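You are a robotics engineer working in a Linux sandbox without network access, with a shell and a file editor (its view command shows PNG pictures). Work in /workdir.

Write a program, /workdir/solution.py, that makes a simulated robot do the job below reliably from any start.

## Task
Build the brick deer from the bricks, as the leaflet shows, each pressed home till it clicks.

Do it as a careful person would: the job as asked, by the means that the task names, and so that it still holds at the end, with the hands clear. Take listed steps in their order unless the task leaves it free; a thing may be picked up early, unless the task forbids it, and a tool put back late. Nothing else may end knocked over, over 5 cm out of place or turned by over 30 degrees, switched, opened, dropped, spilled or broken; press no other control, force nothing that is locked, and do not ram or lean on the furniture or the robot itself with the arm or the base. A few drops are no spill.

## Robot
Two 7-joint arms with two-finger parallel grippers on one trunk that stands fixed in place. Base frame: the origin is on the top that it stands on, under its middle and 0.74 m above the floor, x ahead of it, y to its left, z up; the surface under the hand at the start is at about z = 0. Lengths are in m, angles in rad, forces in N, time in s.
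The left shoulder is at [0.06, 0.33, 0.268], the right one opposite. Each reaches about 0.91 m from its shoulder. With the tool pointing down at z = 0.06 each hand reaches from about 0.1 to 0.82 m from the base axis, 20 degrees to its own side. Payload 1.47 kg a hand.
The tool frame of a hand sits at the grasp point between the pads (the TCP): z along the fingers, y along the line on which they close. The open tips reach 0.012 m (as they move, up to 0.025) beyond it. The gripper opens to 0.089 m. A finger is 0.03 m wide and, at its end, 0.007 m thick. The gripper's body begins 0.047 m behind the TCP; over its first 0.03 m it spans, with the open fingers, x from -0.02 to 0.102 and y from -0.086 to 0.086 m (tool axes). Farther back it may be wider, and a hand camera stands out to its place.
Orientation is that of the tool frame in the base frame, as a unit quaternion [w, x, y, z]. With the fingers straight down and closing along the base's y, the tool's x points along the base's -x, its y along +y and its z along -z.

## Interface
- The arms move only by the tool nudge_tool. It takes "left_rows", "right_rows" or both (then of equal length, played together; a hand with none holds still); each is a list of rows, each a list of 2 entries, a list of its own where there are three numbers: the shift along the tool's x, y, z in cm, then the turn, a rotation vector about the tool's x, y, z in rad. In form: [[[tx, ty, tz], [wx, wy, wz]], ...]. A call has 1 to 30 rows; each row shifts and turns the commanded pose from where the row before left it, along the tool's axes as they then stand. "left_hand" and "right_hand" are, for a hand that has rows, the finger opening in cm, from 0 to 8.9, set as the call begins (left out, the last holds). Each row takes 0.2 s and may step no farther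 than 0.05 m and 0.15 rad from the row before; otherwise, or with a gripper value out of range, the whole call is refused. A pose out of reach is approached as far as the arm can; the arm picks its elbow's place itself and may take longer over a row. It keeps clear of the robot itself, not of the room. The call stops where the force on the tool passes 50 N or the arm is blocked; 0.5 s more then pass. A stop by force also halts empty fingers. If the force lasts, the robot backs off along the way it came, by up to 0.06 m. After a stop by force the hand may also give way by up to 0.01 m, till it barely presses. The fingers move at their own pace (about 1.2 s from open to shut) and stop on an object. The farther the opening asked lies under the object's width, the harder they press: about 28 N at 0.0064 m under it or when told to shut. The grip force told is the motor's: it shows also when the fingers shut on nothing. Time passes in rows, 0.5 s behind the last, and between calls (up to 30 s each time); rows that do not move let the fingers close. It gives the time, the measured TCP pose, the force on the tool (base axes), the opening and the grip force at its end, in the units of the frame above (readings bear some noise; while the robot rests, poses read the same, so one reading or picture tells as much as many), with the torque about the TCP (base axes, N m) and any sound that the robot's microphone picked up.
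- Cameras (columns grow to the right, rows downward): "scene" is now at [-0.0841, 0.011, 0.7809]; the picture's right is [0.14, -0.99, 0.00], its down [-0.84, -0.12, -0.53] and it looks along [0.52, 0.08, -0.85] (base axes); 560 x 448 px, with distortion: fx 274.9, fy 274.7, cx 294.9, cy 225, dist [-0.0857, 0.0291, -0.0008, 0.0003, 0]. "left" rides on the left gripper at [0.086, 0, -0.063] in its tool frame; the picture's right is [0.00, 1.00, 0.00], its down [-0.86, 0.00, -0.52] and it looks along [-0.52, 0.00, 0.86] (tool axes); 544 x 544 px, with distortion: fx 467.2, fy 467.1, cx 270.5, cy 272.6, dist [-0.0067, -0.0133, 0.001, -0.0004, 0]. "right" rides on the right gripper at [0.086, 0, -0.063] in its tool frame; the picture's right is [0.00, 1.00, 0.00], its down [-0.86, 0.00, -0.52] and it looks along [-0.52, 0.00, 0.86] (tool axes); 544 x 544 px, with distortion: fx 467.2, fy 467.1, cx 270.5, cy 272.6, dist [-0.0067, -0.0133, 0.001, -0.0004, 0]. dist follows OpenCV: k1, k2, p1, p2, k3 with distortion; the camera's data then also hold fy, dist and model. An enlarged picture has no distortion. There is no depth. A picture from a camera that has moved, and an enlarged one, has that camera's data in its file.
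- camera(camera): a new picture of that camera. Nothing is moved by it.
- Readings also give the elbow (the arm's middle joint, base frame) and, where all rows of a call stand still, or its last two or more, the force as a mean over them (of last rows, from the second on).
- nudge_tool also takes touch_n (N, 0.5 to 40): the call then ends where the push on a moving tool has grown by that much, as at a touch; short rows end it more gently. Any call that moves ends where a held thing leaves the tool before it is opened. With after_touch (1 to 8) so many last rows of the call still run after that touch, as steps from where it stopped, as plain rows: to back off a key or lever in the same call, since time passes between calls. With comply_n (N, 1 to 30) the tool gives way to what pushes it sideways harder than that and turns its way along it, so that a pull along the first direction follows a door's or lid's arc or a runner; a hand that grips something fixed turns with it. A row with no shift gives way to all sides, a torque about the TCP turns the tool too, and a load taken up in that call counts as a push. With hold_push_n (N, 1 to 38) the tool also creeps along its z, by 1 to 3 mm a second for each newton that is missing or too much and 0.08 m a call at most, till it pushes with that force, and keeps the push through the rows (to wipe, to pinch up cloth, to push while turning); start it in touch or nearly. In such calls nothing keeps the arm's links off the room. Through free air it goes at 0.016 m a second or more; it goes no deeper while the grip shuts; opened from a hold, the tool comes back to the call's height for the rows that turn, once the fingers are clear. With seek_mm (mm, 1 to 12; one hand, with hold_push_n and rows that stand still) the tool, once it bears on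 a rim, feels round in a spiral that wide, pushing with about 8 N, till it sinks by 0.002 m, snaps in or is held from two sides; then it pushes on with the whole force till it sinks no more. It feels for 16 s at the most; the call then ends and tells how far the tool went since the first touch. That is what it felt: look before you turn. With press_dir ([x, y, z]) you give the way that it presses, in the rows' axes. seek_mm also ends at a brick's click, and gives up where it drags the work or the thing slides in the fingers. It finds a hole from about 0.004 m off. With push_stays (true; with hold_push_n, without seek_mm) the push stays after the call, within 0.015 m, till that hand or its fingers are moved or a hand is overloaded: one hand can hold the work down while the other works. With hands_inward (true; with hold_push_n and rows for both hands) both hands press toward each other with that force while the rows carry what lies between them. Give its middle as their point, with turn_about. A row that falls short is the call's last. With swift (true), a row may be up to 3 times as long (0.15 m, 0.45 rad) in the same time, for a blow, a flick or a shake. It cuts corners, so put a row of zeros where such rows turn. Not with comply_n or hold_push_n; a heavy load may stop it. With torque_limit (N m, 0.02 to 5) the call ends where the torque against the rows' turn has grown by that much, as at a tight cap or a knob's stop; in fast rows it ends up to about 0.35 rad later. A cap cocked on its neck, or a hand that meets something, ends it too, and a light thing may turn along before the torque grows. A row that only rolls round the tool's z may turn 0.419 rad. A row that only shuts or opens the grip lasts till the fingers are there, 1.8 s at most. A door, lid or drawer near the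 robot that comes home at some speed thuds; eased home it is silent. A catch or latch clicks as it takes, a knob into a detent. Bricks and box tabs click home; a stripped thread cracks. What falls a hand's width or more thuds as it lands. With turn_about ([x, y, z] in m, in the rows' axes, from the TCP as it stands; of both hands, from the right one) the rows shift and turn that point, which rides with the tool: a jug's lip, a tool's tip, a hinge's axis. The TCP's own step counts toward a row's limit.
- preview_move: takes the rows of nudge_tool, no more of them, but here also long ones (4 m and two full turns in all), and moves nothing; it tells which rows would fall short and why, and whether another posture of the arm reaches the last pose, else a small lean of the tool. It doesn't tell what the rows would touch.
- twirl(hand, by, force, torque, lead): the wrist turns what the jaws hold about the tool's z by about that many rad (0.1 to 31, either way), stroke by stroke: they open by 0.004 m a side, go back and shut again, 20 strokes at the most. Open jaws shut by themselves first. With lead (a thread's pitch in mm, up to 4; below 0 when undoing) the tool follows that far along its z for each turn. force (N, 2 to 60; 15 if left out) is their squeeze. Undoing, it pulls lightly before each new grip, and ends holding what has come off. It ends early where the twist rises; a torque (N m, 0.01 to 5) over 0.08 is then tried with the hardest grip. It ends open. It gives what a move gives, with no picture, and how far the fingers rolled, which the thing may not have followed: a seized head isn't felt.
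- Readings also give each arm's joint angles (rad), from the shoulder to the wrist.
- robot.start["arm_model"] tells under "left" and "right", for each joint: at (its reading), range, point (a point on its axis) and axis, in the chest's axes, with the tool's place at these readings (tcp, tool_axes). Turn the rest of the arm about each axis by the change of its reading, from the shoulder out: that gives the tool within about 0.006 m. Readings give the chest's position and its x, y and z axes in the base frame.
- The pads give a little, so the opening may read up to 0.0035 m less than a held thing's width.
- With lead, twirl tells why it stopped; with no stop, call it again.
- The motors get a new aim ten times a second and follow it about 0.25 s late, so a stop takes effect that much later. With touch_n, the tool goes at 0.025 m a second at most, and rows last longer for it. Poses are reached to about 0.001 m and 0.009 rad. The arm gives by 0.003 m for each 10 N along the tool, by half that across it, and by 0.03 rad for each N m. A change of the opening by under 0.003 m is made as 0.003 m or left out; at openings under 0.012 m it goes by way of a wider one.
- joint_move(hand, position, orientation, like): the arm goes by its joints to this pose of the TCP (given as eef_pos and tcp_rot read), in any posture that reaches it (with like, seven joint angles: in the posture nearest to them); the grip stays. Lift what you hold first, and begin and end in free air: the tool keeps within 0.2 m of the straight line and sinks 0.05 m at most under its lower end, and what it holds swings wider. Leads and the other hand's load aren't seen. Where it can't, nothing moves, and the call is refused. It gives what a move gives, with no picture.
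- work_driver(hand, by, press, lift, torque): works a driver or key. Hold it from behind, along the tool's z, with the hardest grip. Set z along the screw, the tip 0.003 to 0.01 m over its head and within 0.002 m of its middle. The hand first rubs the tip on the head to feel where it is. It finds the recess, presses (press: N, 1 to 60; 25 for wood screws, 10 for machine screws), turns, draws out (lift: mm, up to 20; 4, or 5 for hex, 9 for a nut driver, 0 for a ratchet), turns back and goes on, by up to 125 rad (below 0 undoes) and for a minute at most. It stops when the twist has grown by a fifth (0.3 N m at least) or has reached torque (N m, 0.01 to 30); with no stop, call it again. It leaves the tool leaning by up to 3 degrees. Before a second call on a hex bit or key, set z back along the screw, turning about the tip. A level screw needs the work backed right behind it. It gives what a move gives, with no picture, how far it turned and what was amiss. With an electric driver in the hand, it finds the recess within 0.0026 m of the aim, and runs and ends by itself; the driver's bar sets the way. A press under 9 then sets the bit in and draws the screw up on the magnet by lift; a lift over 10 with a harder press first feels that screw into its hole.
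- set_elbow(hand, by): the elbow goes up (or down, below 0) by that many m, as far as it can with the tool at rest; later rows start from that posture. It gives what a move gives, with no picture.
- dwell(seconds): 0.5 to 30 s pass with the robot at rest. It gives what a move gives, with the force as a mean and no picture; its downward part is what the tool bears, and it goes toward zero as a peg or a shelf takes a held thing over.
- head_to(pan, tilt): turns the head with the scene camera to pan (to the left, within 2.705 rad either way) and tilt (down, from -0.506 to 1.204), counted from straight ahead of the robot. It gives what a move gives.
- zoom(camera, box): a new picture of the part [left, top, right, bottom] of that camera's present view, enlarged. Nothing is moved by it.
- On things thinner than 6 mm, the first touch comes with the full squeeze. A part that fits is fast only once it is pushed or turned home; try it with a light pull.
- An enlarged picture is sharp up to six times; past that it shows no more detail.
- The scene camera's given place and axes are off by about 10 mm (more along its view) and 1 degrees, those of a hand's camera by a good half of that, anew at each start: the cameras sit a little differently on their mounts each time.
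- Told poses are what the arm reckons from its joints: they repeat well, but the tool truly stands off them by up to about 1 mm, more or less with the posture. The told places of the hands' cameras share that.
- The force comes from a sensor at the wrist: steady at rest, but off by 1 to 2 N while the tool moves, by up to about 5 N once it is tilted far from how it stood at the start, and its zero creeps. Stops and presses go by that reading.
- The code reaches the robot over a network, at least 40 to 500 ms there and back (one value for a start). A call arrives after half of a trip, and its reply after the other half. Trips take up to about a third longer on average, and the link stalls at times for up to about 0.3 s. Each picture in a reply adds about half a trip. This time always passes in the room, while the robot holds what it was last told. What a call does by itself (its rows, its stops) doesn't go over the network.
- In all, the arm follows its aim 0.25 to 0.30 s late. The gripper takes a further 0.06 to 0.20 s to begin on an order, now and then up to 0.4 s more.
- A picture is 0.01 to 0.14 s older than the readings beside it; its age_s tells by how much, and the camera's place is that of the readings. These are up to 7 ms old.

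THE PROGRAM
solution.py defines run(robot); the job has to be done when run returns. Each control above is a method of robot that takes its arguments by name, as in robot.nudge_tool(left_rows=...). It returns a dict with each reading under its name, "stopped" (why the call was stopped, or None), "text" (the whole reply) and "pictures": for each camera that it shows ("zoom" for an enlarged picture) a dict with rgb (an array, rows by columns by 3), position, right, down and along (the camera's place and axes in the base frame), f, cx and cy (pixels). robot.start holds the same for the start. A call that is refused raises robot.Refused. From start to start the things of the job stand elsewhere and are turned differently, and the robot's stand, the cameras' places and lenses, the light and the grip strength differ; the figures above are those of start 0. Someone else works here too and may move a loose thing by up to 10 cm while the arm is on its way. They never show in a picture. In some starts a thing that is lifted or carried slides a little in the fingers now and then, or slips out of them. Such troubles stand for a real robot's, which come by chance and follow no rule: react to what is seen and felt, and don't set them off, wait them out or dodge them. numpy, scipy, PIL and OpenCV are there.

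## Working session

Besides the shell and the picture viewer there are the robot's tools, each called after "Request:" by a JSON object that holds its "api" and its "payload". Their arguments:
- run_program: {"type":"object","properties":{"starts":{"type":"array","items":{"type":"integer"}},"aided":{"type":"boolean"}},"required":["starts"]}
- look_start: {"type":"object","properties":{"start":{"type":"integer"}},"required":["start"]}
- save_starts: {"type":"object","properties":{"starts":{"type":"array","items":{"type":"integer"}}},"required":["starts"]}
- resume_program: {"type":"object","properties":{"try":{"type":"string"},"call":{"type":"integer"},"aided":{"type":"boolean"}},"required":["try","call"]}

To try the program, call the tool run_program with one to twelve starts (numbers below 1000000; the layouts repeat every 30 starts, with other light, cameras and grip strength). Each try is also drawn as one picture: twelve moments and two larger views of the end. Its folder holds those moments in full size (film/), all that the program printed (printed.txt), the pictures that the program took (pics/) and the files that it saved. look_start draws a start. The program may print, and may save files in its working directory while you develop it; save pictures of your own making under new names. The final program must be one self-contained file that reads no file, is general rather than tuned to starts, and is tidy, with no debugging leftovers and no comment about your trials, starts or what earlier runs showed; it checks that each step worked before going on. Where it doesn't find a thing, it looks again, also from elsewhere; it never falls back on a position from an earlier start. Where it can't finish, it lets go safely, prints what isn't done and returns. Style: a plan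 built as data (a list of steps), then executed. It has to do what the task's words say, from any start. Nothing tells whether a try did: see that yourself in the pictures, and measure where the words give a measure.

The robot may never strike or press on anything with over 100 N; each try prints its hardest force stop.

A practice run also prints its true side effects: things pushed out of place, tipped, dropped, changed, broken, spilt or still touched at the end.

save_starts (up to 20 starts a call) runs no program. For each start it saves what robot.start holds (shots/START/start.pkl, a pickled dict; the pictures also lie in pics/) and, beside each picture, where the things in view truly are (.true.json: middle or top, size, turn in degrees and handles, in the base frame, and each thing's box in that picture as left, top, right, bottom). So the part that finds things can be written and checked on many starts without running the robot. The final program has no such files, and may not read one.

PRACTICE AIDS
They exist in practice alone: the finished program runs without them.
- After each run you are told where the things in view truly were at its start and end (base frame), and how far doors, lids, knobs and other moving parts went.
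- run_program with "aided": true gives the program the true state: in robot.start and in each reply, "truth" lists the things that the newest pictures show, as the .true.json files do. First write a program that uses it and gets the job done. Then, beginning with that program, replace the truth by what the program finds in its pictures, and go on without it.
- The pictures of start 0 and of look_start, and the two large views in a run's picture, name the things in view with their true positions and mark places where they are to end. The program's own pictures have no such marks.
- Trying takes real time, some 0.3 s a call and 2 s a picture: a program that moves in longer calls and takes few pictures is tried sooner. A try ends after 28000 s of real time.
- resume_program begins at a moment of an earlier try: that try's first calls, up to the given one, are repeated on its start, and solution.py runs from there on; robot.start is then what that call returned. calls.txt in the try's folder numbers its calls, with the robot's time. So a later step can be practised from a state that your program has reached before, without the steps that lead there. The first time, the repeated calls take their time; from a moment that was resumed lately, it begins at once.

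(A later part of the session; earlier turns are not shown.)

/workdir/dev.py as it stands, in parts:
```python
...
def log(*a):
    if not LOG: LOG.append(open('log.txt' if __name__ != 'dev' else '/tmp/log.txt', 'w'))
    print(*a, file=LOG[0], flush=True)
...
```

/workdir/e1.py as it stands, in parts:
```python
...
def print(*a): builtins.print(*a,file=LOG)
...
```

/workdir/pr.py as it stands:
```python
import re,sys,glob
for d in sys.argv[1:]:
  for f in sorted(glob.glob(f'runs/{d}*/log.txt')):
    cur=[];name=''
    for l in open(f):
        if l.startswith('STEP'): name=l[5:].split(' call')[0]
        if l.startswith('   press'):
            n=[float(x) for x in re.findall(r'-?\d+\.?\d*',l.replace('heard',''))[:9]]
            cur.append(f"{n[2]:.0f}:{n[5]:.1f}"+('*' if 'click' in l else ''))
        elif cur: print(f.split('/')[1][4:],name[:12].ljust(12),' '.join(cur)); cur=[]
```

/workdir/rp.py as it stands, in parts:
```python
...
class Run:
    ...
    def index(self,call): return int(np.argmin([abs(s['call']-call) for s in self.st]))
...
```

Request:
{"api": "run_program", "payload": {"starts": [1,8,10,11,17,25,2,3]}}

```text
start 1: the program ran to its end; ended at 1154 s after 659 calls; force stops 0; side effects: none; picture: runs/023_start1/film.png
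truly, at the start (base frame, m): green base plate middle [0.673, 0.157, 0.005], turned -64.0 degrees; black two-by-two brick middle [0.33, 0.251, 0.012], turned 72.0 degrees; black two-by-two brick middle [0.797, 0.154, 0.012], turned 112.0 degrees; brown two-by-two brick middle [0.514, -0.085, 0.012], turned 27.0 degrees; brown two-by-two brick middle [0.843, -0.051, 0.012], turned 58.0 degrees; brown two-by-six brick middle [0.358, -0.061, 0.012], turned -166.0 degrees; white two-by-two sloped brick middle [0.454, -0.045, 0.012], turned -179.0 degrees; white two-by-two brick middle [0.586, -0.07, 0.012], turned 119.0 degrees; brown two-by-two brick middle [0.75, 0.014, 0.012], turned 67.0 degrees; brown two-by-three brick middle [0.653, -0.184, 0.012], turned 148.0 degrees; brown two-by-four building plate middle [0.221, -0.019, 0.005], turned -43.0 degrees; beige one-by-two brick middle [0.642, -0.067, 0.012], turned -94.0 degrees; beige one-by-two brick middle [0.612, 0.03, 0.012], turned 15.0 degrees; beige one-by-four building plate middle [0.379, 0.032, 0.005], turned -68.0 degrees; beige one-by-four building plate middle [0.715, -0.075, 0.005], turned 66.0 degrees; leaflet middle [0.63, -0.348, 0.133], turned 176.0 degrees
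truly, at the end (base frame, m): green base plate middle [0.656, 0.158, 0.005], turned -61.0 degrees; black two-by-two brick middle [0.671, 0.13, 0.018], turned 29.0 degrees; black two-by-two brick middle [0.64, 0.186, 0.018], turned -61.0 degrees; brown two-by-two brick middle [0.64, 0.186, 0.095], turned 29.0 degrees; brown two-by-six brick middle [0.656, 0.158, 0.057], turned -61.0 degrees; white two-by-two sloped brick middle [0.671, 0.13, 0.076], turned 119.0 degrees; white two-by-two brick middle [0.64, 0.186, 0.076], turned 29.0 degrees; brown two-by-two brick middle [0.64, 0.186, 0.037], turned 29.0 degrees; brown two-by-three brick middle [0.636, 0.193, 0.114], turned -61.0 degrees; brown two-by-four building plate middle [0.64, 0.186, 0.127], turned -151.0 degrees; beige one-by-two brick middle [0.619, 0.174, 0.14], turned 119.0 degrees; beige one-by-two brick middle [0.661, 0.197, 0.14], turned -61.0 degrees; beige one-by-four building plate middle [0.661, 0.197, 0.153], turned -61.0 degrees; beige one-by-four building plate middle [0.619, 0.174, 0.153], turned -62.0 degrees
The deer is built.

start 8: the program ran to its end; ended at 132 s after 79 calls; force stops 0; side effects: buck is still touched; picture: runs/023_start8/film.png
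truly, at the start (base frame, m): green base plate middle [0.283, 0.035, 0.005], turned -88.0 degrees; black two-by-two brick middle [0.162, 0.038, 0.012], turned -156.0 degrees; brown two-by-two brick middle [0.271, -0.157, 0.012], turned -74.0 degrees; brown two-by-two brick middle [0.184, 0.297, 0.012], turned 139.0 degrees; brown two-by-six brick middle [0.443, 0.057, 0.012], turned -83.0 degrees; white two-by-two sloped brick middle [0.544, 0.311, 0.012], turned -127.0 degrees; white two-by-two brick middle [0.381, 0.125, 0.012], turned -127.0 degrees; brown two-by-two brick middle [0.244, 0.321, 0.012], turned 37.0 degrees; brown two-by-three brick middle [0.387, 0.35, 0.012], turned -43.0 degrees; brown two-by-four building plate middle [0.359, -0.283, 0.005], turned 90.0 degrees; beige one-by-two brick middle [0.439, 0.147, 0.012], turned -141.0 degrees; beige one-by-two brick middle [0.124, -0.17, 0.012], turned 72.0 degrees; beige one-by-four building plate middle [0.182, -0.177, 0.005], turned -77.0 degrees; beige one-by-four building plate middle [0.172, 0.097, 0.005], turned 28.0 degrees; leaflet middle [0.626, 0.049, 0.133], turned -79.0 degrees; plastic cup middle [0.67, 0.53, 0.048], turned -90.0 degrees
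truly, at the end (base frame, m): green base plate middle [0.283, 0.035, 0.005], turned -88.0 degrees; black two-by-two brick middle [0.162, 0.038, 0.012], turned -156.0 degrees; black two-by-two brick middle [0.642, 0.443, 0.547], turned -151.0 degrees; brown two-by-two brick middle [0.271, -0.157, 0.012], turned -74.0 degrees; brown two-by-two brick middle [0.184, 0.297, 0.012], turned 139.0 degrees; brown two-by-six brick middle [0.443, 0.057, 0.012], turned -83.0 degrees; white two-by-two sloped brick middle [0.544, 0.311, 0.012], turned -127.0 degrees; white two-by-two brick middle [0.381, 0.125, 0.012], turned -127.0 degrees; brown two-by-two brick middle [0.244, 0.321, 0.012], turned 37.0 degrees; brown two-by-three brick middle [0.387, 0.35, 0.012], turned -43.0 degrees; brown two-by-four building plate middle [0.359, -0.283, 0.005], turned 90.0 degrees; beige one-by-two brick middle [0.439, 0.147, 0.012], turned -141.0 degrees; beige one-by-two brick middle [0.124, -0.17, 0.012], turned 72.0 degrees; beige one-by-four building plate middle [0.182, -0.177, 0.005], turned -77.0 degrees; beige one-by-four building plate middle [0.172, 0.097, 0.005], turned 28.0 degrees
hind hoof: the black 2x2 is not where it was
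hind hoof: the black 2x2 is not where it was
hind hoof: joint_move was refused: it found no way there; nothing moved
hind hoof: joint_move was refused: it found no way there; nothing moved
hind hoof: joint_move was refused: it found no way there; nothing moved
hind hoof: joint_move was refused: it found no way there; nothing moved
hind hoof: joint_move was refused: it found no way there; nothing moved
hind hoof: joint_move was refused: it found no way there; nothing moved
hind hoof: joint_move was refused: it found no way there; nothing moved
hind hoof: joint_move was refused: it found no way there; nothing moved
hind hoof: joint_move was refused: it found no way there; nothing moved
hind hoof: joint_move was refused: it found no way there; nothing moved
Stopped: joint_move was refused: it found no way there; nothing moved
Not done: hind hoof, front hoof, hind leg, front leg, body, tail, chest, neck, head, brow, right antler's stem, left antler's stem, right antler's top, left antler's top

start 10: the program ran to its end; ended at 1164 s after 754 calls; force stops 0; side effects: none; picture: runs/023_start10/film.png
truly, at the start (base frame, m): green base plate middle [0.403, -0.14, 0.005], turned -168.0 degrees; black two-by-two brick middle [0.577, 0.044, 0.012], turned 169.0 degrees; black two-by-two brick middle [0.244, 0.009, 0.012], turned 120.0 degrees; brown two-by-two brick middle [0.712, -0.013, 0.012], turned 60.0 degrees; brown two-by-two brick middle [0.479, 0.066, 0.012], turned -175.0 degrees; brown two-by-six brick middle [0.644, 0.041, 0.012], turned -75.0 degrees; white two-by-two sloped brick middle [0.305, 0.012, 0.012], turned -14.0 degrees; white two-by-two brick middle [0.087, 0.021, 0.012], turned -65.0 degrees; brown two-by-two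 brick middle [0.395, -0.017, 0.012], turned -50.0 degrees; brown two-by-three brick middle [0.192, 0.152, 0.012], turned 126.0 degrees; brown two-by-four building plate middle [0.796, -0.139, 0.005], turned 110.0 degrees; beige one-by-two brick middle [0.306, 0.1, 0.012], turned -65.0 degrees; beige one-by-two brick middle [0.627, -0.162, 0.012], turned -8.0 degrees; beige one-by-four building plate middle [0.473, -0.033, 0.005], turned -178.0 degrees; beige one-by-four building plate middle [0.098, 0.181, 0.005], turned -110.0 degrees; leaflet middle [0.377, 0.353, 0.133], turned -3.0 degrees
truly, at the end (base frame, m): green base plate middle [0.402, -0.139, 0.005], turned -168.0 degrees; black two-by-two brick middle [0.371, -0.145, 0.018], turned 102.0 degrees; black two-by-two brick middle [0.433, -0.132, 0.018], turned 102.0 degrees; brown two-by-two brick middle [0.712, -0.013, 0.012], turned 60.0 degrees; brown two-by-six brick middle [0.402, -0.139, 0.057], turned -168.0 degrees; white two-by-two sloped brick middle [0.37, -0.145, 0.076], turned 12.0 degrees; white two-by-two brick middle [0.087, 0.021, 0.012], turned -65.0 degrees; brown two-by-two brick middle [0.371, -0.145, 0.037], turned -78.0 degrees; brown two-by-three brick middle [0.192, 0.152, 0.012], turned 126.0 degrees; brown two-by-four building plate middle [0.796, -0.139, 0.005], turned 110.0 degrees; beige one-by-two brick middle [0.306, 0.1, 0.012], turned -65.0 degrees; beige one-by-two brick middle [0.627, -0.162, 0.012], turned -8.0 degrees; beige one-by-four building plate middle [0.473, -0.033, 0.005], turned -178.0 degrees; beige one-by-four building plate middle [0.098, 0.181, 0.005], turned -110.0 degrees
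chest: no white 2x2 is to be found
chest: no white 2x2 is to be found
chest: no white 2x2 is to be found
chest: no white 2x2 is to be found
chest: no white 2x2 is to be found
chest: no white 2x2 is to be found
chest: no white 2x2 is to be found
chest: no white 2x2 is to be found
chest: no white 2x2 is to be found
chest: no white 2x2 is to be found
chest: joint_move was refused: it found no way there; nothing moved
chest: no white 2x2 is to be found
Not done: chest, neck, head, brow, right antler's stem, left antler's stem, right antler's top, left antler's top

start 11: the program ran to its end; ended at 1020 s after 705 calls; force stops 0; side effects: none; picture: runs/023_start11/film.png
truly, at the start (base frame, m): green base plate middle [0.371, -0.14, 0.005], turned 16.0 degrees; black two-by-two brick middle [0.464, 0.037, 0.012], turned -75.0 degrees; black two-by-two brick middle [0.765, -0.002, 0.012], turned 41.0 degrees; brown two-by-two brick middle [0.215, -0.078, 0.012], turned 143.0 degrees; brown two-by-two brick middle [0.586, 0.139, 0.012], turned 39.0 degrees; brown two-by-six brick middle [0.63, -0.033, 0.012], turned -96.0 degrees; white two-by-two sloped brick middle [0.754, -0.19, 0.012], turned -152.0 degrees; white two-by-two brick middle [0.579, 0.207, 0.012], turned -121.0 degrees; brown two-by-two brick middle [0.789, 0.099, 0.012], turned -157.0 degrees; brown two-by-three brick middle [0.782, -0.077, 0.012], turned -6.0 degrees; brown two-by-four building plate middle [0.366, 0.074, 0.005], turned -70.0 degrees; beige one-by-two brick middle [0.64, 0.243, 0.012], turned -96.0 degrees; beige one-by-two brick middle [0.201, 0.108, 0.012], turned 31.0 degrees; beige one-by-four building plate middle [0.394, -0.022, 0.005], turned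 69.0 degrees; beige one-by-four building plate middle [0.525, 0.196, 0.005], turned 98.0 degrees; leaflet middle [0.484, -0.35, 0.133], turned 180.0 degrees
truly, at the end (base frame, m): green base plate middle [0.363, -0.133, 0.005], turned 16.0 degrees; black two-by-two brick middle [0.332, -0.142, 0.018], turned 16.0 degrees; black two-by-two brick middle [0.394, -0.125, 0.018], turned 16.0 degrees; brown two-by-two brick middle [0.394, -0.124, 0.095], turned 106.0 degrees; brown two-by-two brick middle [0.332, -0.142, 0.037], turned 16.0 degrees; brown two-by-six brick middle [0.363, -0.133, 0.057], turned -164.0 degrees; white two-by-two sloped brick middle [0.332, -0.142, 0.076], turned 16.0 degrees; white two-by-two brick middle [0.394, -0.124, 0.076], turned 16.0 degrees; brown two-by-two brick middle [0.394, -0.125, 0.037], turned 16.0 degrees; brown two-by-three brick middle [0.402, -0.122, 0.114], turned -164.0 degrees; brown two-by-four building plate middle [0.394, -0.124, 0.127], turned -74.0 degrees; beige one-by-two brick middle [0.401, -0.147, 0.14], turned -164.0 degrees; beige one-by-two brick middle [0.387, -0.101, 0.14], turned 16.0 degrees; beige one-by-four building plate middle [0.388, -0.101, 0.153], turned 16.0 degrees; beige one-by-four building plate middle [0.401, -0.147, 0.153], turned 16.0 degrees
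front hoof: the black 2x2 is not where it was
hind leg: the brown 2x2 is not where it was
The deer is built.

start 17: the program ran to its end; ended at 1053 s after 651 calls; force stops 0; side effects: none; picture: runs/023_start17/film.png
truly, at the start (base frame, m): green base plate middle [0.398, -0.082, 0.005], turned -83.0 degrees; black two-by-two brick middle [0.607, 0.086, 0.012], turned 25.0 degrees; black two-by-two brick middle [0.249, -0.033, 0.012], turned 17.0 degrees; brown two-by-two brick middle [0.423, 0.176, 0.012], turned -89.0 degrees; brown two-by-two brick middle [0.22, 0.128, 0.012], turned -63.0 degrees; brown two-by-six brick middle [0.684, 0.213, 0.012], turned -4.0 degrees; white two-by-two sloped brick middle [0.109, -0.184, 0.012], turned 155.0 degrees; white two-by-two brick middle [0.246, -0.13, 0.012], turned -46.0 degrees; brown two-by-two brick middle [0.163, 0.115, 0.012], turned 170.0 degrees; brown two-by-three brick middle [0.024, 0.15, 0.012], turned -143.0 degrees; brown two-by-four building plate middle [0.738, -0.07, 0.005], turned -29.0 degrees; beige one-by-two brick middle [0.297, 0.105, 0.012], turned -99.0 degrees; beige one-by-two brick middle [0.547, -0.122, 0.012], turned -45.0 degrees; beige one-by-four building plate middle [0.651, -0.094, 0.005], turned 123.0 degrees; beige one-by-four building plate middle [0.094, -0.017, 0.005], turned -87.0 degrees; leaflet middle [0.376, 0.34, 0.133], turned -7.0 degrees
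truly, at the end (base frame, m): green base plate middle [0.386, -0.079, 0.005], turned -82.0 degrees; black two-by-two brick middle [0.381, -0.047, 0.018], turned 8.0 degrees; black two-by-two brick middle [0.391, -0.111, 0.018], turned -82.0 degrees; brown two-by-two brick middle [0.381, -0.047, 0.095], turned 98.0 degrees; brown two-by-two brick middle [0.39, -0.111, 0.037], turned -82.0 degrees; brown two-by-six brick middle [0.386, -0.079, 0.057], turned -82.0 degrees; white two-by-two sloped brick middle [0.39, -0.111, 0.076], turned 99.0 degrees; white two-by-two brick middle [0.381, -0.047, 0.076], turned -82.0 degrees; brown two-by-two brick middle [0.381, -0.047, 0.037], turned -82.0 degrees; brown two-by-three brick middle [0.379, -0.039, 0.114], turned 98.0 degrees; brown two-by-four building plate middle [0.38, -0.047, 0.127], turned 8.0 degrees; beige one-by-two brick middle [0.404, -0.044, 0.14], turned -81.0 degrees; beige one-by-two brick middle [0.357, -0.051, 0.14], turned -81.0 degrees; beige one-by-four building plate middle [0.404, -0.044, 0.153], turned 99.0 degrees; beige one-by-four building plate middle [0.094, -0.017, 0.005], turned -87.0 degrees
front leg: the brown 2x2 is not where it was
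left antler's top: no hand can reach the beige 1x4 plate
left antler's top: no hand can reach the beige 1x4 plate
left antler's top: no hand can reach the beige 1x4 plate
left antler's top: no hand can reach the beige 1x4 plate
left antler's top: no hand can reach the beige 1x4 plate
left antler's top: no hand can reach the beige 1x4 plate
left antler's top: no hand can reach the beige 1x4 plate
left antler's top: no hand can reach the beige 1x4 plate
left antler's top: no hand can reach the beige 1x4 plate
left antler's top: no hand can reach the beige 1x4 plate
left antler's top: no hand can reach the beige 1x4 plate
left antler's top: no hand can reach the beige 1x4 plate
Not done: left antler's top

start 25: the program ran to its end; ended at 1002 s after 732 calls; force stops 0; side effects: none; picture: runs/023_start25/film.png
truly, at the start (base frame, m): green base plate middle [0.245, -0.048, 0.005], turned -87.0 degrees; black two-by-two brick middle [0.314, -0.203, 0.012], turned -99.0 degrees; black two-by-two brick middle [0.455, 0.302, 0.012], turned -166.0 degrees; brown two-by-two brick middle [0.415, -0.155, 0.012], turned -82.0 degrees; brown two-by-two brick middle [0.286, 0.314, 0.012], turned -147.0 degrees; brown two-by-six brick middle [0.379, -0.371, 0.012], turned 116.0 degrees; white two-by-two sloped brick middle [0.35, 0.042, 0.012], turned -95.0 degrees; white two-by-two brick middle [0.249, 0.257, 0.012], turned 164.0 degrees; brown two-by-two brick middle [0.304, 0.101, 0.012], turned 85.0 degrees; brown two-by-three brick middle [0.455, 0.077, 0.012], turned -47.0 degrees; brown two-by-four building plate middle [0.34, -0.066, 0.005], turned -65.0 degrees; beige one-by-two brick middle [0.409, -0.008, 0.012], turned 107.0 degrees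; beige one-by-two brick middle [0.233, 0.066, 0.012], turned -157.0 degrees; beige one-by-four building plate middle [0.134, -0.078, 0.005], turned 43.0 degrees; beige one-by-four building plate middle [0.475, 0.391, 0.005], turned 10.0 degrees; leaflet middle [0.663, 0.024, 0.133], turned -90.0 degrees
truly, at the end (base frame, m): green base plate middle [0.237, -0.038, 0.005], turned -89.0 degrees; black two-by-two brick middle [0.237, -0.07, 0.018], turned -89.0 degrees; black two-by-two brick middle [0.236, -0.006, 0.018], turned -89.0 degrees; brown two-by-two brick middle [0.236, -0.006, 0.095], turned -178.0 degrees; brown two-by-two brick middle [0.236, -0.006, 0.037], turned -88.0 degrees; brown two-by-six brick middle [0.236, -0.038, 0.057], turned -88.0 degrees; white two-by-two sloped brick middle [0.237, -0.07, 0.076], turned 92.0 degrees; white two-by-two brick middle [0.236, -0.006, 0.076], turned 92.0 degrees; brown two-by-two brick middle [0.237, -0.07, 0.037], turned -89.0 degrees; brown two-by-three brick middle [0.235, 0.003, 0.114], turned -88.0 degrees; brown two-by-four building plate middle [0.236, -0.005, 0.127], turned -178.0 degrees; beige one-by-two brick middle [0.26, -0.005, 0.14], turned -88.0 degrees; beige one-by-two brick middle [0.212, -0.006, 0.14], turned -88.0 degrees; beige one-by-four building plate middle [0.212, -0.006, 0.153], turned 92.0 degrees; beige one-by-four building plate middle [0.259, -0.005, 0.153], turned -89.0 degrees
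front leg: the right arm was stopped: stopped (right hand): the held thing left the tool; the commanded pose is now the measured one
The deer is built.

start 2: the program ran to its end; ended at 981 s after 725 calls; force stops 0; side effects: none; picture: runs/023_start2/film.png
truly, at the start (base frame, m): green base plate middle [0.383, -0.16, 0.005], turned -158.0 degrees; black two-by-two brick middle [0.767, -0.128, 0.012], turned -64.0 degrees; black two-by-two brick middle [0.365, 0.126, 0.012], turned -140.0 degrees; brown two-by-two brick middle [0.441, 0.082, 0.012], turned 16.0 degrees; brown two-by-two brick middle [0.286, 0.051, 0.012], turned 71.0 degrees; brown two-by-six brick middle [0.559, 0.028, 0.012], turned -28.0 degrees; white two-by-two sloped brick middle [0.345, 0.065, 0.012], turned 85.0 degrees; white two-by-two brick middle [0.396, 0.009, 0.012], turned -173.0 degrees; brown two-by-two brick middle [0.163, 0.016, 0.012], turned -167.0 degrees; brown two-by-three brick middle [0.197, -0.244, 0.012], turned -138.0 degrees; brown two-by-four building plate middle [0.316, -0.035, 0.005], turned -71.0 degrees; beige one-by-two brick middle [0.206, 0.192, 0.012], turned 115.0 degrees; beige one-by-two brick middle [0.592, -0.146, 0.012], turned -52.0 degrees; beige one-by-four building plate middle [0.656, -0.003, 0.005], turned -48.0 degrees; beige one-by-four building plate middle [0.112, 0.159, 0.005], turned 67.0 degrees; leaflet middle [0.388, 0.343, 0.133], turned 2.0 degrees
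truly, at the end (base frame, m): green base plate middle [0.371, -0.157, 0.005], turned -160.0 degrees; black two-by-two brick middle [0.401, -0.146, 0.018], turned 20.0 degrees; black two-by-two brick middle [0.341, -0.168, 0.018], turned -160.0 degrees; brown two-by-two brick middle [0.341, -0.168, 0.037], turned 20.0 degrees; brown two-by-two brick middle [0.401, -0.146, 0.037], turned 110.0 degrees; brown two-by-six brick middle [0.371, -0.157, 0.057], turned 20.0 degrees; white two-by-two sloped brick middle [0.341, -0.168, 0.076], turned 20.0 degrees; white two-by-two brick middle [0.401, -0.146, 0.076], turned -160.0 degrees; brown two-by-two brick middle [0.401, -0.146, 0.095], turned -160.0 degrees; brown two-by-three brick middle [0.408, -0.143, 0.114], turned -160.0 degrees; brown two-by-four building plate middle [0.401, -0.145, 0.127], turned -70.0 degrees; beige one-by-two brick middle [0.392, -0.123, 0.14], turned -160.0 degrees; beige one-by-two brick middle [0.409, -0.168, 0.14], turned -160.0 degrees; beige one-by-four building plate middle [0.409, -0.168, 0.153], turned -160.0 degrees; beige one-by-four building plate middle [0.392, -0.123, 0.153], turned 20.0 degrees
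front hoof: the brick is not in the right hand
tail: the white slope is not where it was
The deer is built.

start 3: the program ran to its end; ended at 1099 s after 705 calls; force stops 0; side effects: none; picture: runs/023_start3/film.png
truly, at the start (base frame, m): green base plate middle [0.522, 0.064, 0.005], turned 95.0 degrees; black two-by-two brick middle [0.306, -0.108, 0.012], turned 91.0 degrees; black two-by-two brick middle [0.707, -0.019, 0.012], turned -150.0 degrees; brown two-by-two brick middle [0.353, 0.263, 0.012], turned -179.0 degrees; brown two-by-two brick middle [0.669, -0.088, 0.012], turned 144.0 degrees; brown two-by-six brick middle [0.12, 0.097, 0.012], turned 101.0 degrees; white two-by-two sloped brick middle [0.502, -0.127, 0.012], turned 57.0 degrees; white two-by-two brick middle [0.395, -0.178, 0.012], turned -128.0 degrees; brown two-by-two brick middle [0.694, 0.198, 0.012], turned 92.0 degrees; brown two-by-three brick middle [0.733, -0.178, 0.012], turned -4.0 degrees; brown two-by-four building plate middle [0.322, 0.071, 0.005], turned 48.0 degrees; beige one-by-two brick middle [0.808, -0.136, 0.012], turned -142.0 degrees; beige one-by-two brick middle [0.425, 0.039, 0.012], turned 155.0 degrees; beige one-by-four building plate middle [0.609, 0.154, 0.005], turned 95.0 degrees; beige one-by-four building plate middle [0.593, -0.109, 0.005], turned -62.0 degrees; leaflet middle [0.545, -0.338, 0.133], turned -179.0 degrees
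truly, at the end (base frame, m): green base plate middle [0.512, 0.062, 0.005], turned 98.0 degrees; black two-by-two brick middle [0.507, 0.093, 0.018], turned 8.0 degrees; black two-by-two brick middle [0.516, 0.03, 0.018], turned 98.0 degrees; brown two-by-two brick middle [0.507, 0.093, 0.037], turned -172.0 degrees; brown two-by-two brick middle [0.516, 0.03, 0.037], turned 8.0 degrees; brown two-by-six brick middle [0.511, 0.062, 0.057], turned 98.0 degrees; white two-by-two sloped brick middle [0.516, 0.03, 0.076], turned 98.0 degrees; white two-by-two brick middle [0.507, 0.093, 0.076], turned -172.0 degrees; brown two-by-two brick middle [0.506, 0.093, 0.095], turned 98.0 degrees; brown two-by-three brick middle [0.505, 0.101, 0.114], turned -82.0 degrees; brown two-by-four building plate middle [0.506, 0.093, 0.127], turned -172.0 degrees; beige one-by-two brick middle [0.482, 0.09, 0.14], turned 98.0 degrees; beige one-by-two brick middle [0.53, 0.097, 0.14], turned 98.0 degrees; beige one-by-four building plate middle [0.482, 0.09, 0.153], turned -82.0 degrees; beige one-by-four building plate middle [0.529, 0.096, 0.153], turned -82.0 degrees
body: the brown 2x6 is not where it was
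chest: the left arm was stopped: stopped (left hand): the held thing left the tool; the commanded pose is now the measured one
left antler's stem: the beige 1x2 is not where it was
The deer is built.
```

```bash
cd /workdir
python3 pr.py 023 | cut -c1-130 | awk '{n=NF; printf "%s | ", $0; if (NR%2==0) print ""}' | cut -c1-230 | head -50; grep -h "pop" runs/023*/log.txt | head
```

```text
start1 hind hoof    2:0.0 6:0.3 9:0.7 11:0.7 | start1 hind hoof    10:3.3 | 
start1 front hoof   2:0.0 5:0.2 7:0.5 9:0.7 11:0.9 | start1 front hoof   10:3.3 | 
start1 hind leg     2:0.0 4:0.3 8:0.5 10:0.7 10:2.8 | start1 hind leg     12:3.8 | 
start1 front leg    2:0.0 5:0.2 7:0.7 10:1.0 9:2.9 | start1 front leg    12:3.4 | 
start1 body         2:0.0 4:0.2 8:0.3 10:0.4 12:0.5 14:0.9 17:1.0 19:1.4 19:3.0 22:3.3 | start1 body         22:3.9 | 
start1 tail         2:0.0 6:0.3 7:0.5 9:1.1 | start1 tail         9:3.0 | 
start1 chest        2:0.0 5:0.4 7:0.5 9:0.8 10:2.7 | start1 chest        12:3.6 | 
start1 neck         4:0.0 5:0.1 8:0.3 10:0.6 | start1 neck         8:3.3 | 
start1 head         2:0.0 5:0.4 8:0.7 10:0.8 | start1 head         10:3.7 | 
start1 brow         2:0.0 5:0.0 8:0.2 10:0.5 10:2.2 | start1 brow         11:3.0 | 
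start1 right antler 2:0.0 4:0.3 6:1.6 | start1 right antler 7:3.3 | 
start1 left antler' 2:0.0 4:0.8 | start1 left antler' 5:2.8 | 
start1 right antler 2:0.0 4:0.7 5:2.4 | start1 right antler 7:3.3 | 
start1 left antler' 2:0.0 4:0.4 4:2.1 | start1 left antler' 6:3.4 | 
start10 hind hoof    3:0.0 6:0.3 6:0.3 9:0.7 10:1.1 10:1.9 | start10 hind hoof    11:3.3 | 
start10 front hoof   2:0.0 3:1.1 5:1.2 6:1.3 7:1.4 8:1.5 10:1.9 9:3.9 10:3.9 11:4.1 12:4.1 15:4.1 18:4.2 20:4.3 20:4.3 22:4.4 | start10 hind leg     2:0.0 3:0.1 7:0.3 9:0.7 9:2.1 10:2.6 | 
start10 hind leg     11:3.3 | start10 front leg    4:0.0 5:0.3 7:0.4 10:0.6 9:2.9 | 
start10 front leg    13:3.4 | start10 body         3:0.0 6:0.3 7:0.3 10:0.4 12:0.4 12:0.5 15:0.6 16:0.7 19:0.8 | 
start10 body         18:3.6 | start10 tail         2:0.0 3:-0.0 5:0.2 7:0.2 8:0.5 10:1.1 8:2.9 | 
start10 tail         9:3.3 | start11 hind hoof    4:0.0 6:0.1 7:0.3 9:0.7 10:0.8 9:2.5 | 
start11 hind hoof    12:3.4 | start11 front hoof   2:0.0 4:0.2 6:0.3 7:0.3 10:0.6 10:2.1 | 
start11 front hoof   12:3.2 | start11 hind leg     2:0.0 4:0.3 8:0.6 9:0.6 8:2.8 | 
start11 hind leg     9:3.4 | start11 front leg    4:0.0 3:1.5 7:1.5 8:1.5 11:1.7 10:3.8 | 
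start11 front leg    11:4.2 | start11 body         2:0.0 4:0.3 6:0.4 10:0.5 12:0.7 14:0.8 15:0.9 18:1.1 16:3.5 18:3.6 | 
start11 body         20:3.8 | start11 tail         3:0.0 4:-0.0 5:-0.0 7:0.3 7:0.4 8:1.1 8:1.2 8:2.6 9:2.7 11:2.7 14:2.7 15:2.7 17:2.8 19:2.9 21:3.0 | 
start11 tail         23:3.0 | start11 chest        4:0.0 6:0.1 8:0.4 9:0.3 9:2.8 11:2.9 | 
start11 chest        16:3.0 | start11 neck         2:0.0 3:0.1 6:0.2 8:0.2 12:0.3 14:0.3 16:0.3 18:0.4 22:0.4 | 
start11 neck         3:0.0 6:-0.1 8:-0.1 10:0.1 10:1.8 11:2.3 | start11 neck         12:2.8 15:2.8 18:2.9 19:2.9 21:2.9 23:2.9 24:2.9 25:2.9 | 
start11 head         3:0.0 6:0.3 7:0.3 9:0.6 12:0.7 | start11 head         10:3.2 | 
start11 brow         2:0.0 4:0.1 7:0.3 11:0.6 13:1.0 | start11 brow         12:3.6 | 
start11 right antler 4:0.0 4:0.0 5:0.0 | start11 right antler 2:0.0 5:0.0 | 
start11 right antler 5:2.5 | start11 left antler' 2:0.0 3:0.9 4:1.2 5:1.4 6:2.6 | 
start11 left antler' 5:3.9 | start11 right antler 2:0.0 4:0.5 | 
start11 right antler 4:3.2 | start11 left antler' 2:0.0 3:0.2 5:0.4 5:2.1 | 
start11 left antler' 5:3.3 | start17 hind hoof    5:0.0 5:0.1 7:0.2 9:0.2 10:0.4 9:0.5 11:0.6 | 
start17 hind hoof    10:3.0 | start17 front hoof   3:0.0 5:0.2 6:0.3 9:0.5 10:0.6 10:0.8 | 
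start17 front hoof   10:3.2 | start17 hind leg     3:0.0 5:0.2 5:0.2 6:0.4 8:0.5 9:0.6 9:0.6 9:2.1 | 
start17 hind leg     9:3.1 | start17 front leg    3:0.0 6:0.3 6:0.4 8:0.5 10:0.7 11:0.8 11:1.0 | 
start17 front leg    9:3.3 | start17 body         3:0.0 5:0.3 8:0.8 9:0.8 11:1.1 13:1.1 13:1.2 14:1.2 16:1.3 18:1.3 | 
start17 body         15:4.0 | start17 tail         2:0.0 5:0.3 7:0.5 8:0.7 8:2.8 | 
start17 tail         9:3.3 | start17 chest        2:0.0 5:0.2 6:0.1 10:0.5 | 
start17 chest        8:3.1 | start17 neck         2:0.0 4:0.3 5:0.3 7:0.5 9:0.7 10:1.3 9:2.9 | 
start17 neck         10:3.3 | start17 head         2:0.0 4:0.2 5:0.3 8:0.4 9:0.6 12:1.0 10:3.0 | 
start17 head         12:3.3 | start17 brow         4:0.0 6:0.2 7:0.6 8:0.6 11:0.9 12:1.9 11:3.2 | 
start17 brow         15:3.2 | start17 right antler 2:0.0 4:0.2 5:1.9 | 
start17 right antler 5:3.1 | start17 left antler' 2:0.0 4:0.6 5:1.7 5:3.0 7:3.4 9:3.4 12:3.5 | 
start17 left antler' 13:3.5 | start17 right antler 4:0.0 4:1.6 4:1.8 4:3.3 | 
start17 right antler 6:4.4 | start2 hind hoof    2:0.0 3:0.9 6:0.9 9:1.0 9:1.2 10:3.6 | 
start2 hind hoof    12:4.2 | start2 front hoof   3:0.0 3:0.9 5:1.0 8:1.2 9:1.4 10:2.7 10:3.3 11:3.5 12:3.6 15:3.7 17:3.7 18:3.8 20:3.9 20:4.1 | 
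start2 front hoof   22:4.5 | start2 hind leg     2:0.0 4:0.2 6:0.5 9:0.7 10:0.9 12:0.9 | 
   HEARD 603 nudge_tool None ['heard: click, pop']
   HEARD 673 nudge_tool None ['heard: click, pop']
   HEARD 298 nudge_tool None ['heard: pop']
```

```bash
cd /workdir && cat > an.py <<'E'
import re,sys,glob
for d in sys.argv[1:]:
  for f in sorted(glob.glob(f'runs/{d}*/log.txt')):
    name='';out=[];goes=0;last=None
    for l in open(f):
        l=l.rstrip()
        m=None
        if l.startswith('STEP'):
            if goes>2: out.append(f'{name}: {goes} goes')
            goes=0; name=l[5:].split(' call')[0][:14]+'@'+l.split()[-1]
        elif l.startswith('  touch'): goes+=1
        elif l.startswith('SETBACK'): m=l[8:70]
        elif 'HEARD' in l and ("['heard: click']" not in l or 'stopped' in l): m=l.split()[1]+' '+l[l.index('['):]
        elif l.startswith('   ease') and 'False' in l: m='noclick '+l.split(']')[-1]
        elif l.startswith('  confirm') and float(l.split()[-1])<0.6: m=l.strip()
        elif l.startswith(' lay') or l.startswith('  LOST') or l.startswith('  creep'): m=re.sub(r'\s+',' ',l.strip())[:48]
        if m and m!=last: out.append(f'{name}: {m}'); last=m
    if goes>2: out.append(f'{name}: {goes} goes')
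    print(f.split('/')[1]); [print('   ',o) for o in out[:25]]
E
python3 an.py 023
```

```text
023_start1
    front hoof@73: lay [457.22 78.33 0. -0. -0. 90. ]
    front leg@165: lay [457.22 78.33 0. 0. 0. 180. ]
    neck@331: lay [397.08 -81.62 0. 0. -0. -90. ]
    head@391: lay [397.08 -81.62 0. 0. -0. 180. ]
    head@391: 408 []
    left antler's @596: lay [417.15 -1.64 0. -0. -0. 135. ]
    left antler's @596: 613 []
023_start10
    chest@284: no white 2x2 is to be found
    chest@693: joint_move was refused: it found no way there; nothing moved
    chest@715: no white 2x2 is to be found
023_start11
    front hoof@64: the black 2x2 is not where it was
    front hoof@69: lay [411.01 67.8 0. -0. -0. -45. ]
    front hoof@95: lay [491.68 29.16 0. 0. 0. 0. ]
    front hoof@95: 110 []
    hind leg@152: the brown 2x2 is not where it was
    front leg@193: lay [491.68 29.16 0. 0. 0. 180. ]
    front leg@193: 207 []
    neck@375: noclick  2.75 False
    head@445: lay [491.68 29.16 0. -0. -0. 90. ]
    head@445: 463 []
    right antler's@540: 3 goes
023_start17
    front hoof@69: confirm 177 0.57
    front leg@158: the brown 2x2 is not where it was
    tail@250: lay [386.92 126.65 0. -0. -0. 45. ]
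    tail@250: 279 []
    head@395: lay [386.92 126.65 0. -0. 0. 90. ]
    head@417: confirm 235 0.55
    brow@459: lay [386.92 126.65 0. 0. 0. -45. ]
    brow@459: 486 []
    left antler's @569: 603 ['heard: click, pop']
    left antler's @647: no hand can reach the beige 1x4 plate
023_start2
    front hoof@67: 82 []
    front hoof@67: the brick is not in the right hand
    front hoof@82: LOST at [ 754.7 -136. 114.2 -170.35 -41. -21.74]
    front hoof@82: lay [ 392.33 155.5 0. -0. 0. -135. ]
    tail@284: the white slope is not where it was
    neck@376: 3 goes
    left antler's @613: lay [391.23 35.5 0. 0. -0. 135. ]
    left antler's @613: 629 []
    left antler's @632: 673 ['heard: click, pop']
    left antler's @632: 3 goes
023_start25
    hind hoof@25: 3 goes
    front hoof@79: confirm 177 0.51
    front leg@177: 190 []
    front leg@177: the right arm was stopped: stopped (right hand): the held thin
    front leg@190: LOST at [ 407.5 -144.9 117.9 -179.65 -6.47 -0. ]
    body@238: 298 ['heard: pop']
    body@238: 3 goes
    left antler's @546: lay [422. 41.5 0. 0. 0. -45. ]
023_start3
    hind hoof@29: lay [319.26 -16.8 0. 0. 0. 180. ]
    hind hoof@49: 5 goes
    body@239: the brown 2x6 is not where it was
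    chest@328: 341 ['heard: thud']
    chest@328: the left arm was stopped: stopped (left hand): the held thing 
    chest@341: LOST at [ 473.1 -68.5 148.4 -159.35 83.45 -0.72]
    chest@341: 3 goes
    left antler's @555: the beige 1x2 is not where it was
    left antler's @559: lay [319.26 -16.8 0. -0. -0. 90. ]
    left antler's @654: 3 goes
023_start8
    hind hoof@26: the black 2x2 is not where it was
    hind hoof@45: lay [ 416.87 -109.14 0. -0. -0. 135. ]
    hind hoof@45: joint_move was refused: it found no way there; nothing moved
    hind hoof@68: lay [ 416.87 -109.14 0. -0. -0. 135. ]
    hind hoof@68: joint_move was refused: it found no way there; nothing moved
    hind hoof@68: lay [ 416.87 -109.14 0. -0. -0. 135. ]
    hind hoof@68: joint_move was refused: it found no way there; nothing moved
    hind hoof@68: lay [ 416.87 -109.14 0. -0. -0. 135. ]
    hind hoof@68: joint_move was refused: it found no way there; nothing moved
    hind hoof@68: lay [ 416.87 -109.14 0. -0. -0. 135. ]
    hind hoof@68: joint_move was refused: it found no way there; nothing moved
    hind hoof@68: lay [ 416.87 -109.14 0. -0. -0. 135. ]
    hind hoof@68: joint_move was refused: it found no way there; nothing moved
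    hind hoof@68: lay [ 416.87 -109.14 0. -0. -0. 135. ]
    hind hoof@68: joint_move was refused: it found no way there; nothing moved
    hind hoof@68: lay [ 416.87 -109.14 0. -0. -0. 135. ]
    hind hoof@68: joint_move was refused: it found no way there; nothing moved
    hind hoof@68: lay [ 416.87 -109.14 0. -0. -0. 135. ]
    hind hoof@68: joint_move was refused: it found no way there; nothing moved
    hind hoof@68: lay [ 416.87 -109.14 0. -0. -0. 135. ]
    hind hoof@68: joint_move was refused: it found no way there; nothing moved
    hind hoof@68: lay [ 416.87 -109.14 0. -0. -0. 135. ]
```

```bash
cd /workdir && awk '/STEP left antler.s stem/,/STEP left antler.s top/' runs/023_start17/log.txt | grep -v "travel\|survey\|  at \|  held\|  seat\|moved by\|gripped" | cut -c1-110; echo; awk '/call 632/,0' runs/023_start2/log.txt | grep -v "travel\|survey\|  at \|  held\|moved by\|gripped" | cut -c1-110
```

```text
STEP left antler's stem call 569
 take beige 1x2 right [ 546.37 -120.86    0.02   -0.     -0.    134.5 ] 0.0 0.032 0.0
  touch 3.8 [0.55 2.32] [-0.9 -0.6  3.6]
  settle -0.19 [ 0.51  0.06 -1.  ]
  touch 3.15 [ 0.29 -0.05] [0.8 0.  2.5]
   press [0.8 0.  2.5] [0. 0. 0. 0. 0. 0.] 14
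   press [0.6 0.9 4.1] [-1.23  0.12  0.6   0.11  0.12 -0.11] 14
   press [-0.7  0.7  5.3] [-1.42  0.1   1.71 -0.21 -0.25 -0.11] 14
   press [0.9 1.  5. ] [-1.5  -0.02  3.01 -0.1  -0.24 -0.11] 14
   press [-1.5  1.5  6.7] [-1.32  0.11  3.41 -0.09 -0.35 -0.23] 14
   press [-0.8  1.   8.7] [-1.32  0.11  3.41  0.03 -0.46 -0.23] 14
   press [-0.2 -0.1 12. ] [-1.32  0.11  3.51  0.02 -0.34 -0.23] 14
   HEARD 603 nudge_tool None ['heard: click, pop']
   press [-1.   0.8 13.1] [-1.22  0.13  3.5  -0.06 -0.81 -0.34] 0
   HEARD 604 nudge_tool None ['heard: click']
   ease [-0.1 -0.7  0.5] -0.35 True
  BIAS beige 1x2 [-0.14  0.09  0.42 -0.08 -0.21 -0.21]
  confirm 119 0.93
STEP right antler's top call 609
 take beige 1x4 plate right [651.28 -94.88   0.    -0.    -0.   123.07] 0.0 0.016 0.0
  touch 5.27 [0.33 1.52] [0.  0.1 2.6]
  settle 1.44 [ 0.76 -0.29 -1.  ]
  touch 3.95 [0.04 0.19] [ 0.6 -0.5  4. ]
   press [ 0.6 -0.5  4. ] [0. 0. 0. 0. 0. 0.] 5
   press [-0.3 -0.6  3.5] [ 0.58  0.9   1.59 -0.09  0.07 -0.  ] 14
   press [0.9 0.6 3.7] [ 0.78  0.93  1.79 -0.35  0.3  -0.  ] 14
   press [1.  1.1 4.1] [ 1.05  1.18  3.29 -0.27  0.39 -0.  ] 14
   HEARD 641 nudge_tool None ['heard: click']
   press [ 1.  -0.6  5.8] [ 0.69  0.93  4.39 -0.27  0.39 -0.  ] 0
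   ease [0.2 0.1 0.3] -0.55 True
  BIAS beige 1x4 plate [-0.11  0.43  0.11  0.35 -0.06 -0.46]
  confirm 174 0.94
STEP left antler's top call 647

STEP left antler's top call 632
 take beige 1x4 plate left [391.23  35.5    0.     0.    -0.   135.  ] 0.0 0.016 0.0
  seat [-0.05 -0.18 -0.68  0.04] 0.74
  seat [ 0.3  -0.01 -0.02 -0.11] 0.73
  touch 5.39 [0.08 1.95] [-1.   1.   3.9]
  seat [ 0.77 -0.12 -0.43 -0.13] 0.7
  settle 1.41 [ 0.82  0.32 -1.01]
  touch 4.15 [0.32 0.45] [-0.9  1.3  4.6]
   press [-0.9  1.3  4.6] [0. 0. 0. 0. 0. 0.] 5
  seat [ 0.63 -0.24 -1.19  0.  ] 0.7
  settle 1.02 [ 0.83  0.32 -1.01]
  touch 4.05 [-0.03  0.04] [-0.6  0.8  2.9]
   press [-0.6  0.8  2.9] [0. 0. 0. 0. 0. 0.] 5
   press [ 0.6 -0.2  2.8] [ 0.31  0.64  1.7  -0.21 -0.15 -0.47] 14
   press [ 0.7 -0.5  4.8] [ 0.21  0.92  2.1  -0.59  0.01 -0.47] 14
   press [ 0.3 -0.3  5. ] [-0.07  1.13  3.9  -0.59  0.01 -0.47] 14
   press [-0.3  1.1  7.7] [-0.14  1.64  4.5  -0.74  0.22 -0.47] 14
   HEARD 673 nudge_tool None ['heard: click, pop']
   press [ 0.7 -0.3  9.8] [-0.14  1.64  4.5  -0.98  0.29 -0.58] 0
   ease [-0.5  0.3  0.7] -0.45 True
  seat [-0.11 -0.17 -0.45  0.74] 0.59
  BIAS beige 1x4 plate [ 0.23  0.18 -0.34 -0.56  0.24  0.82]
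   HEARD 676 nudge_tool None ['heard: click']
  seat [ 0.1   0.66 -0.33  0.31] 0.73
  confirm 175 0.89
  seat [-1.25 -1.53  0.58  0.02] 0.66
   press [-0.6  0.5  2.3] [0. 0. 0. 0. 0. 0.] 20
   press [ 0.1 -1.   5.6] [-0.04  0.09  0.1  -0.04  0.23 -0.  ] 20
   press [ 1.1 -0.1  8.2] [ 0.06  0.13  0.2   0.09  0.13 -0.11] 20
   press [ 1.5 -1.5  9.4] [ 0.14  0.48  0.2  -0.23 -0.04 -0.  ] 20
   press [ 1.3 -1.7 11.8] [ 0.2   0.61  0.2  -0.23 -0.04 -0.  ] 20
   press [ 0.5 -2.1 13.9] [ 0.2   0.61  0.3  -0.23 -0.04 -0.  ] 20
   press [-0.5 -0.2 17.5] [ 0.2   0.61  0.3  -0.23 -0.04 -0.  ] 20
   press [ 0.8 -0.9 19.3] [ 0.1   0.57  0.3  -0.29  0.3   0.11] 20
  seat [ 0.28  1.22 -1.3  -0.52] 0.72
   press [-0.9 -1.   3.1] [0. 0. 0. 0. 0. 0.] 25
   press [ 0.3 -0.8  5.2] [-0.   -0.    0.1   0.02 -0.11 -0.  ] 25
   press [ 0.7 -1.3  7.5] [-0.43 -0.58  0.1   0.13 -0.09 -0.  ] 25
   press [ 0.1 -0.5 10.3] [-0.4  -0.36  0.2   0.13 -0.09 -0.  ] 25
   press [ 1.5 -1.5 12.1] [-0.37 -0.45  0.2   0.02 -0.11 -0.11] 25
   press [ 1.  -2.4 14.3] [-0.34 -0.55  0.3  -0.09 -0.13 -0.  ] 25
   press [ 0.2 -0.9 17.2] [-0.34 -0.23  0.4   0.15 -0.21 -0.  ] 25
   press [ 0.9 -1.9 20.5] [-0.34 -0.23  0.4   0.15 -0.21 -0.  ] 25
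   press [ 0.6 -2.5 22.7] [-0.32 -0.01  0.5   0.4  -0.28 -0.  ] 25
   press [ 1.5 -1.8 23.7] [-0.32 -0.01  0.5   0.4  -0.28 -0.  ] 25
   press [ 1.3 -1.4 24.9] [-0.29  0.21  0.7   0.4  -0.28 -0.  ] 25
```

```bash
cd /workdir && awk '/STEP body/,/STEP tail/' runs/023_start25/log.txt | grep -v "travel\|survey\|  held\|moved by\|gripped" | cut -c1-110; echo; awk '/STEP neck/,/STEP head/' runs/023_start11/log.txt | grep -v "travel\|survey\|moved by\|gripped" | cut -c1-110
```

```text
STEP body call 238
 take brown 2x6 right [ 380.51 -370.78    0.02    0.01    0.01  116.44] 0.0 0.032 0.0
  seat [0.04 0.25 0.55 0.03] 0.84
  seat [-0.08 -0.07 -0.39 -0.02] 0.77
  at [ 1.84  0.23 -3.83] 0.28
  at [ 0.74 -0.57 -0.63] -0.21
  at [-0.16  0.53  0.47] -0.21
  at [-0.06 -0.37  0.67] 0.28
  touch 3.82 [0.33 2.11] [-0.3  0.   2.7]
  seat [-0.09 -0.01  0.32 -0.12] 0.79
  settle -0.41 [ 0.36 -0.02 -1.  ]
  at [-2.64 -0.28  0.04] 0.19
  at [-0.44 -0.49  0.24] -0.3
  at [0.56 0.31 0.24] -0.3
  at [-0.64  0.22 -0.76] 0.19
  touch 3.95 [ 0.55 -0.6 ] [-0.6  0.   2.7]
   press [-0.6  0.   2.7] [0. 0. 0. 0. 0. 0.] 5
   press [-0.6  1.1  4.5] [-0.21  0.29  0.    0.41 -0.08  0.  ] 5
  seat [0.23 0.02 0.42 0.12] 0.8
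  settle -0.35 [ 0.35 -0.05 -1.  ]
  at [-0.26  0.15 -0.05] 0.38
  at [1.14 0.05 0.25] -0.11
  at [ 0.04 -0.05  0.35] -0.11
  touch 3.35 [0.05 0.15] [-0.7 -0.2  2.2]
   press [-0.7 -0.2  2.2] [0. 0. 0. 0. 0. 0.] 23
   press [0.8 0.4 3.6] [-0.1  -0.1   0.1  -0.08 -0.08 -0.  ] 23
   press [0.4 1.5 5. ] [-0.19 -0.31  0.2  -0.32 -0.17 -0.  ] 23
   press [-0.3  2.3  6.4] [-0.29 -0.31  0.3  -0.32 -0.17 -0.  ] 23
   press [1.5 1.4 6.2] [-0.59 -0.52  0.5  -0.08 -0.08 -0.  ] 23
   press [1.7 1.2 8.1] [-0.58 -0.62  0.6  -0.08 -0.08 -0.  ] 23
   press [-1.2  0.5 10.9] [-0.59 -0.52  0.7   0.   -0.16 -0.  ] 23
   press [ 0.6  1.  11.9] [-0.49 -0.52  0.9   0.01 -0.32 -0.  ] 23
   press [ 1.9  1.8 12.8] [-0.48 -0.62  1.   -0.08 -0.24 -0.  ] 23
   press [ 2.4  1.6 13. ] [-0.68 -0.72  0.9  -0.07 -0.41 -0.  ] 23
   press [ 0.4  3.6 13. ] [-1.09 -0.64  1.09 -0.07 -0.41 -0.  ] 23
   press [-0.9  1.3 16.5] [-1.09 -0.54  1.19  0.17 -0.65  0.  ] 23
   press [ 1.3  0.8 16.7] [-0.8  -0.53  2.2   0.18 -0.81  0.  ] 23
   press [ 1.1  2.4 17. ] [-0.89 -0.63  2.59  0.09 -0.73  0.  ] 23
   press [ 1.1  2.3 17.1] [-0.89 -0.63  2.69  0.09 -0.73  0.  ] 23
   press [ 1.1  0.6 17.5] [-1.   -0.43  3.09  0.09 -0.73  0.  ] 23
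   press [ 0.   0.4 20.7] [-1.   -0.43  3.19  0.1  -0.89  0.  ] 23
   press [ 1.3 -1.  22.4] [-0.91 -0.33  3.39  0.26 -1.05  0.  ] 23
   HEARD 296 nudge_tool None ['heard: click']
   ease [0.  0.4 1.1] 0.25 True
  seat [ 0.33 -0.78  0.93 -0.06] 0.74
  BIAS brown 2x6 [-0.38 -0.21  0.22 -0.17 -0.15 -0.07]
   HEARD 298 nudge_tool None ['heard: pop']
  seat [-0.03 -0.34  0.01  0.07] 0.8
  confirm 404 0.83
STEP tail call 301

STEP neck call 375
 take brown 2x2 left [ 202.01 -127.96    0.     -0.     -0.     53.2 ] 0.0 0.032 0.0
  held [-0.32  0.39 -0.18 -0.    0.08 -0.16] 0.74
  seat [ 0.01 -0.02 -0.06  0.03] 0.78
  held [ 0.24 -0.21  0.26 -0.   -0.11 -0.04] 0.73
  seat [-0.28 -0.02 -0.02  0.11] 0.74
  at [-1.93 -0.87 -3.49] 0.33
  at [-0.04 -0.37 -0.09] -0.24
  touch 4.59 [0.06 2.  ] [ 0.2 -0.4  2.6]
  held [-0.1   0.19 -0.03 -0.01 -0.08  0.07] 0.71
  seat [ 0.05  0.23 -0.09  0.  ] 0.75
  settle 0.51 [ 0.72 -0.15 -1.  ]
  at [2.66 0.2  0.45] -0.15
  at [ 0.36  0.5  -0.95] -0.15
  at [ 0.46 -0.6   0.25] 0.26
  at [ 0.46 -0.5   0.25] 0.26
  touch 3.75 [ 1.04 -0.44] [-0.2  0.1  2.3]
   press [-0.2  0.1  2.3] [0. 0. 0. 0. 0. 0.] 5
   press [ 0.7 -0.9  3.3] [-0.56  0.15  0.1   0.14  0.18  0.09] 22
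   press [ 0.6 -2.   6. ] [-0.56  0.15  0.2   0.18 -0.14  0.16] 22
   press [ 1.1 -1.6  8.5] [-0.59  0.25  0.2   0.25 -0.05  0.16] 22
   press [-0.3  0.4 11.9] [-0.5   0.27  0.3   0.3  -0.37  0.09] 22
   press [ 0.4 -0.1 14. ] [-0.66  0.12  0.3   0.05 -0.32  0.09] 22
   press [ 1.3 -1.  15.6] [-0.69  0.22  0.3   0.21 -0.3   0.09] 22
   press [ 0.6 -1.3 18.3] [-0.78  0.19  0.4   0.11 -0.23  0.25] 22
   press [-0.6  0.3 21.8] [-0.78  0.19  0.4   0.18 -0.14  0.09] 22
   ease [-0.2 -0.2 -0.6] 2.75 False
  held [-0.23  0.15 -0.43  0.01  0.14 -0.2 ] 0.72
  seat [ 0.84 -1.12  0.11  0.37] 0.72
  BIAS brown 2x2 [ 0.24 -0.06 -3.23 -0.14 -0.42  0.18]
  seat [ 1.23 -1.34  2.51  0.33] 0.71
   press [-0.2  0.5  2.6] [0. 0. 0. 0. 0. 0.] 25.0
   press [0.3 0.  5.9] [ 0.06 -0.19 -0.1  -0.18 -0.37  0.  ] 25.0
   press [ 1.5 -1.1  8. ] [ 0.06 -0.19 -0.1  -0.19 -0.26  0.  ] 25.0
   press [ 1.  -1.4 10.4] [ 0.07  0.12  0.1  -0.08 -0.24  0.  ] 25.0
   press [ 1.1 -1.6 10.1] [-0.14  1.53  1.8  -0.58  0.03  0.11] 25.0
   press [ 2.1 -1.8 11. ] [ 0.    1.05  2.3  -0.45 -0.07 -0.  ] 25.0
   HEARD 434 nudge_tool None ['heard: click']
   press [ 1.9 -2.7 12.2] [ 0.07  0.44  2.8  -0.34 -0.05  0.11] 25.0
   press [ 1.9 -1.6 15.1] [-0.02  0.42  2.8  -0.36  0.06  0.11] 25.0
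   press [ 1.1 -1.6 18. ] [ 0.03  0.22  2.9  -0.7   0.02  0.11] 25.0
   press [ 0.9 -2.8 18.8] [ 0.01  0.32  2.9  -0.58  0.03  0.11] 25.0
   press [ 1.6 -2.  21.4] [ 0.07  0.45  2.9  -0.45 -0.06  0.11] 25.0
   press [ 2.4 -1.6 22.8] [ 0.01  0.32  2.9  -0.71  0.13  0.11] 25.0
   press [ 2.3 -2.8 23.9] [-0.02  0.42  2.9  -0.49  0.16  0.11] 25.0
   press [ 1.7 -2.  25.4] [-0.02  0.42  2.9  -0.49  0.16  0.11] 25.0
  seat [-0.26  0.78 -2.83  0.27] 0.77
  confirm 177 0.83
STEP head call 445
```

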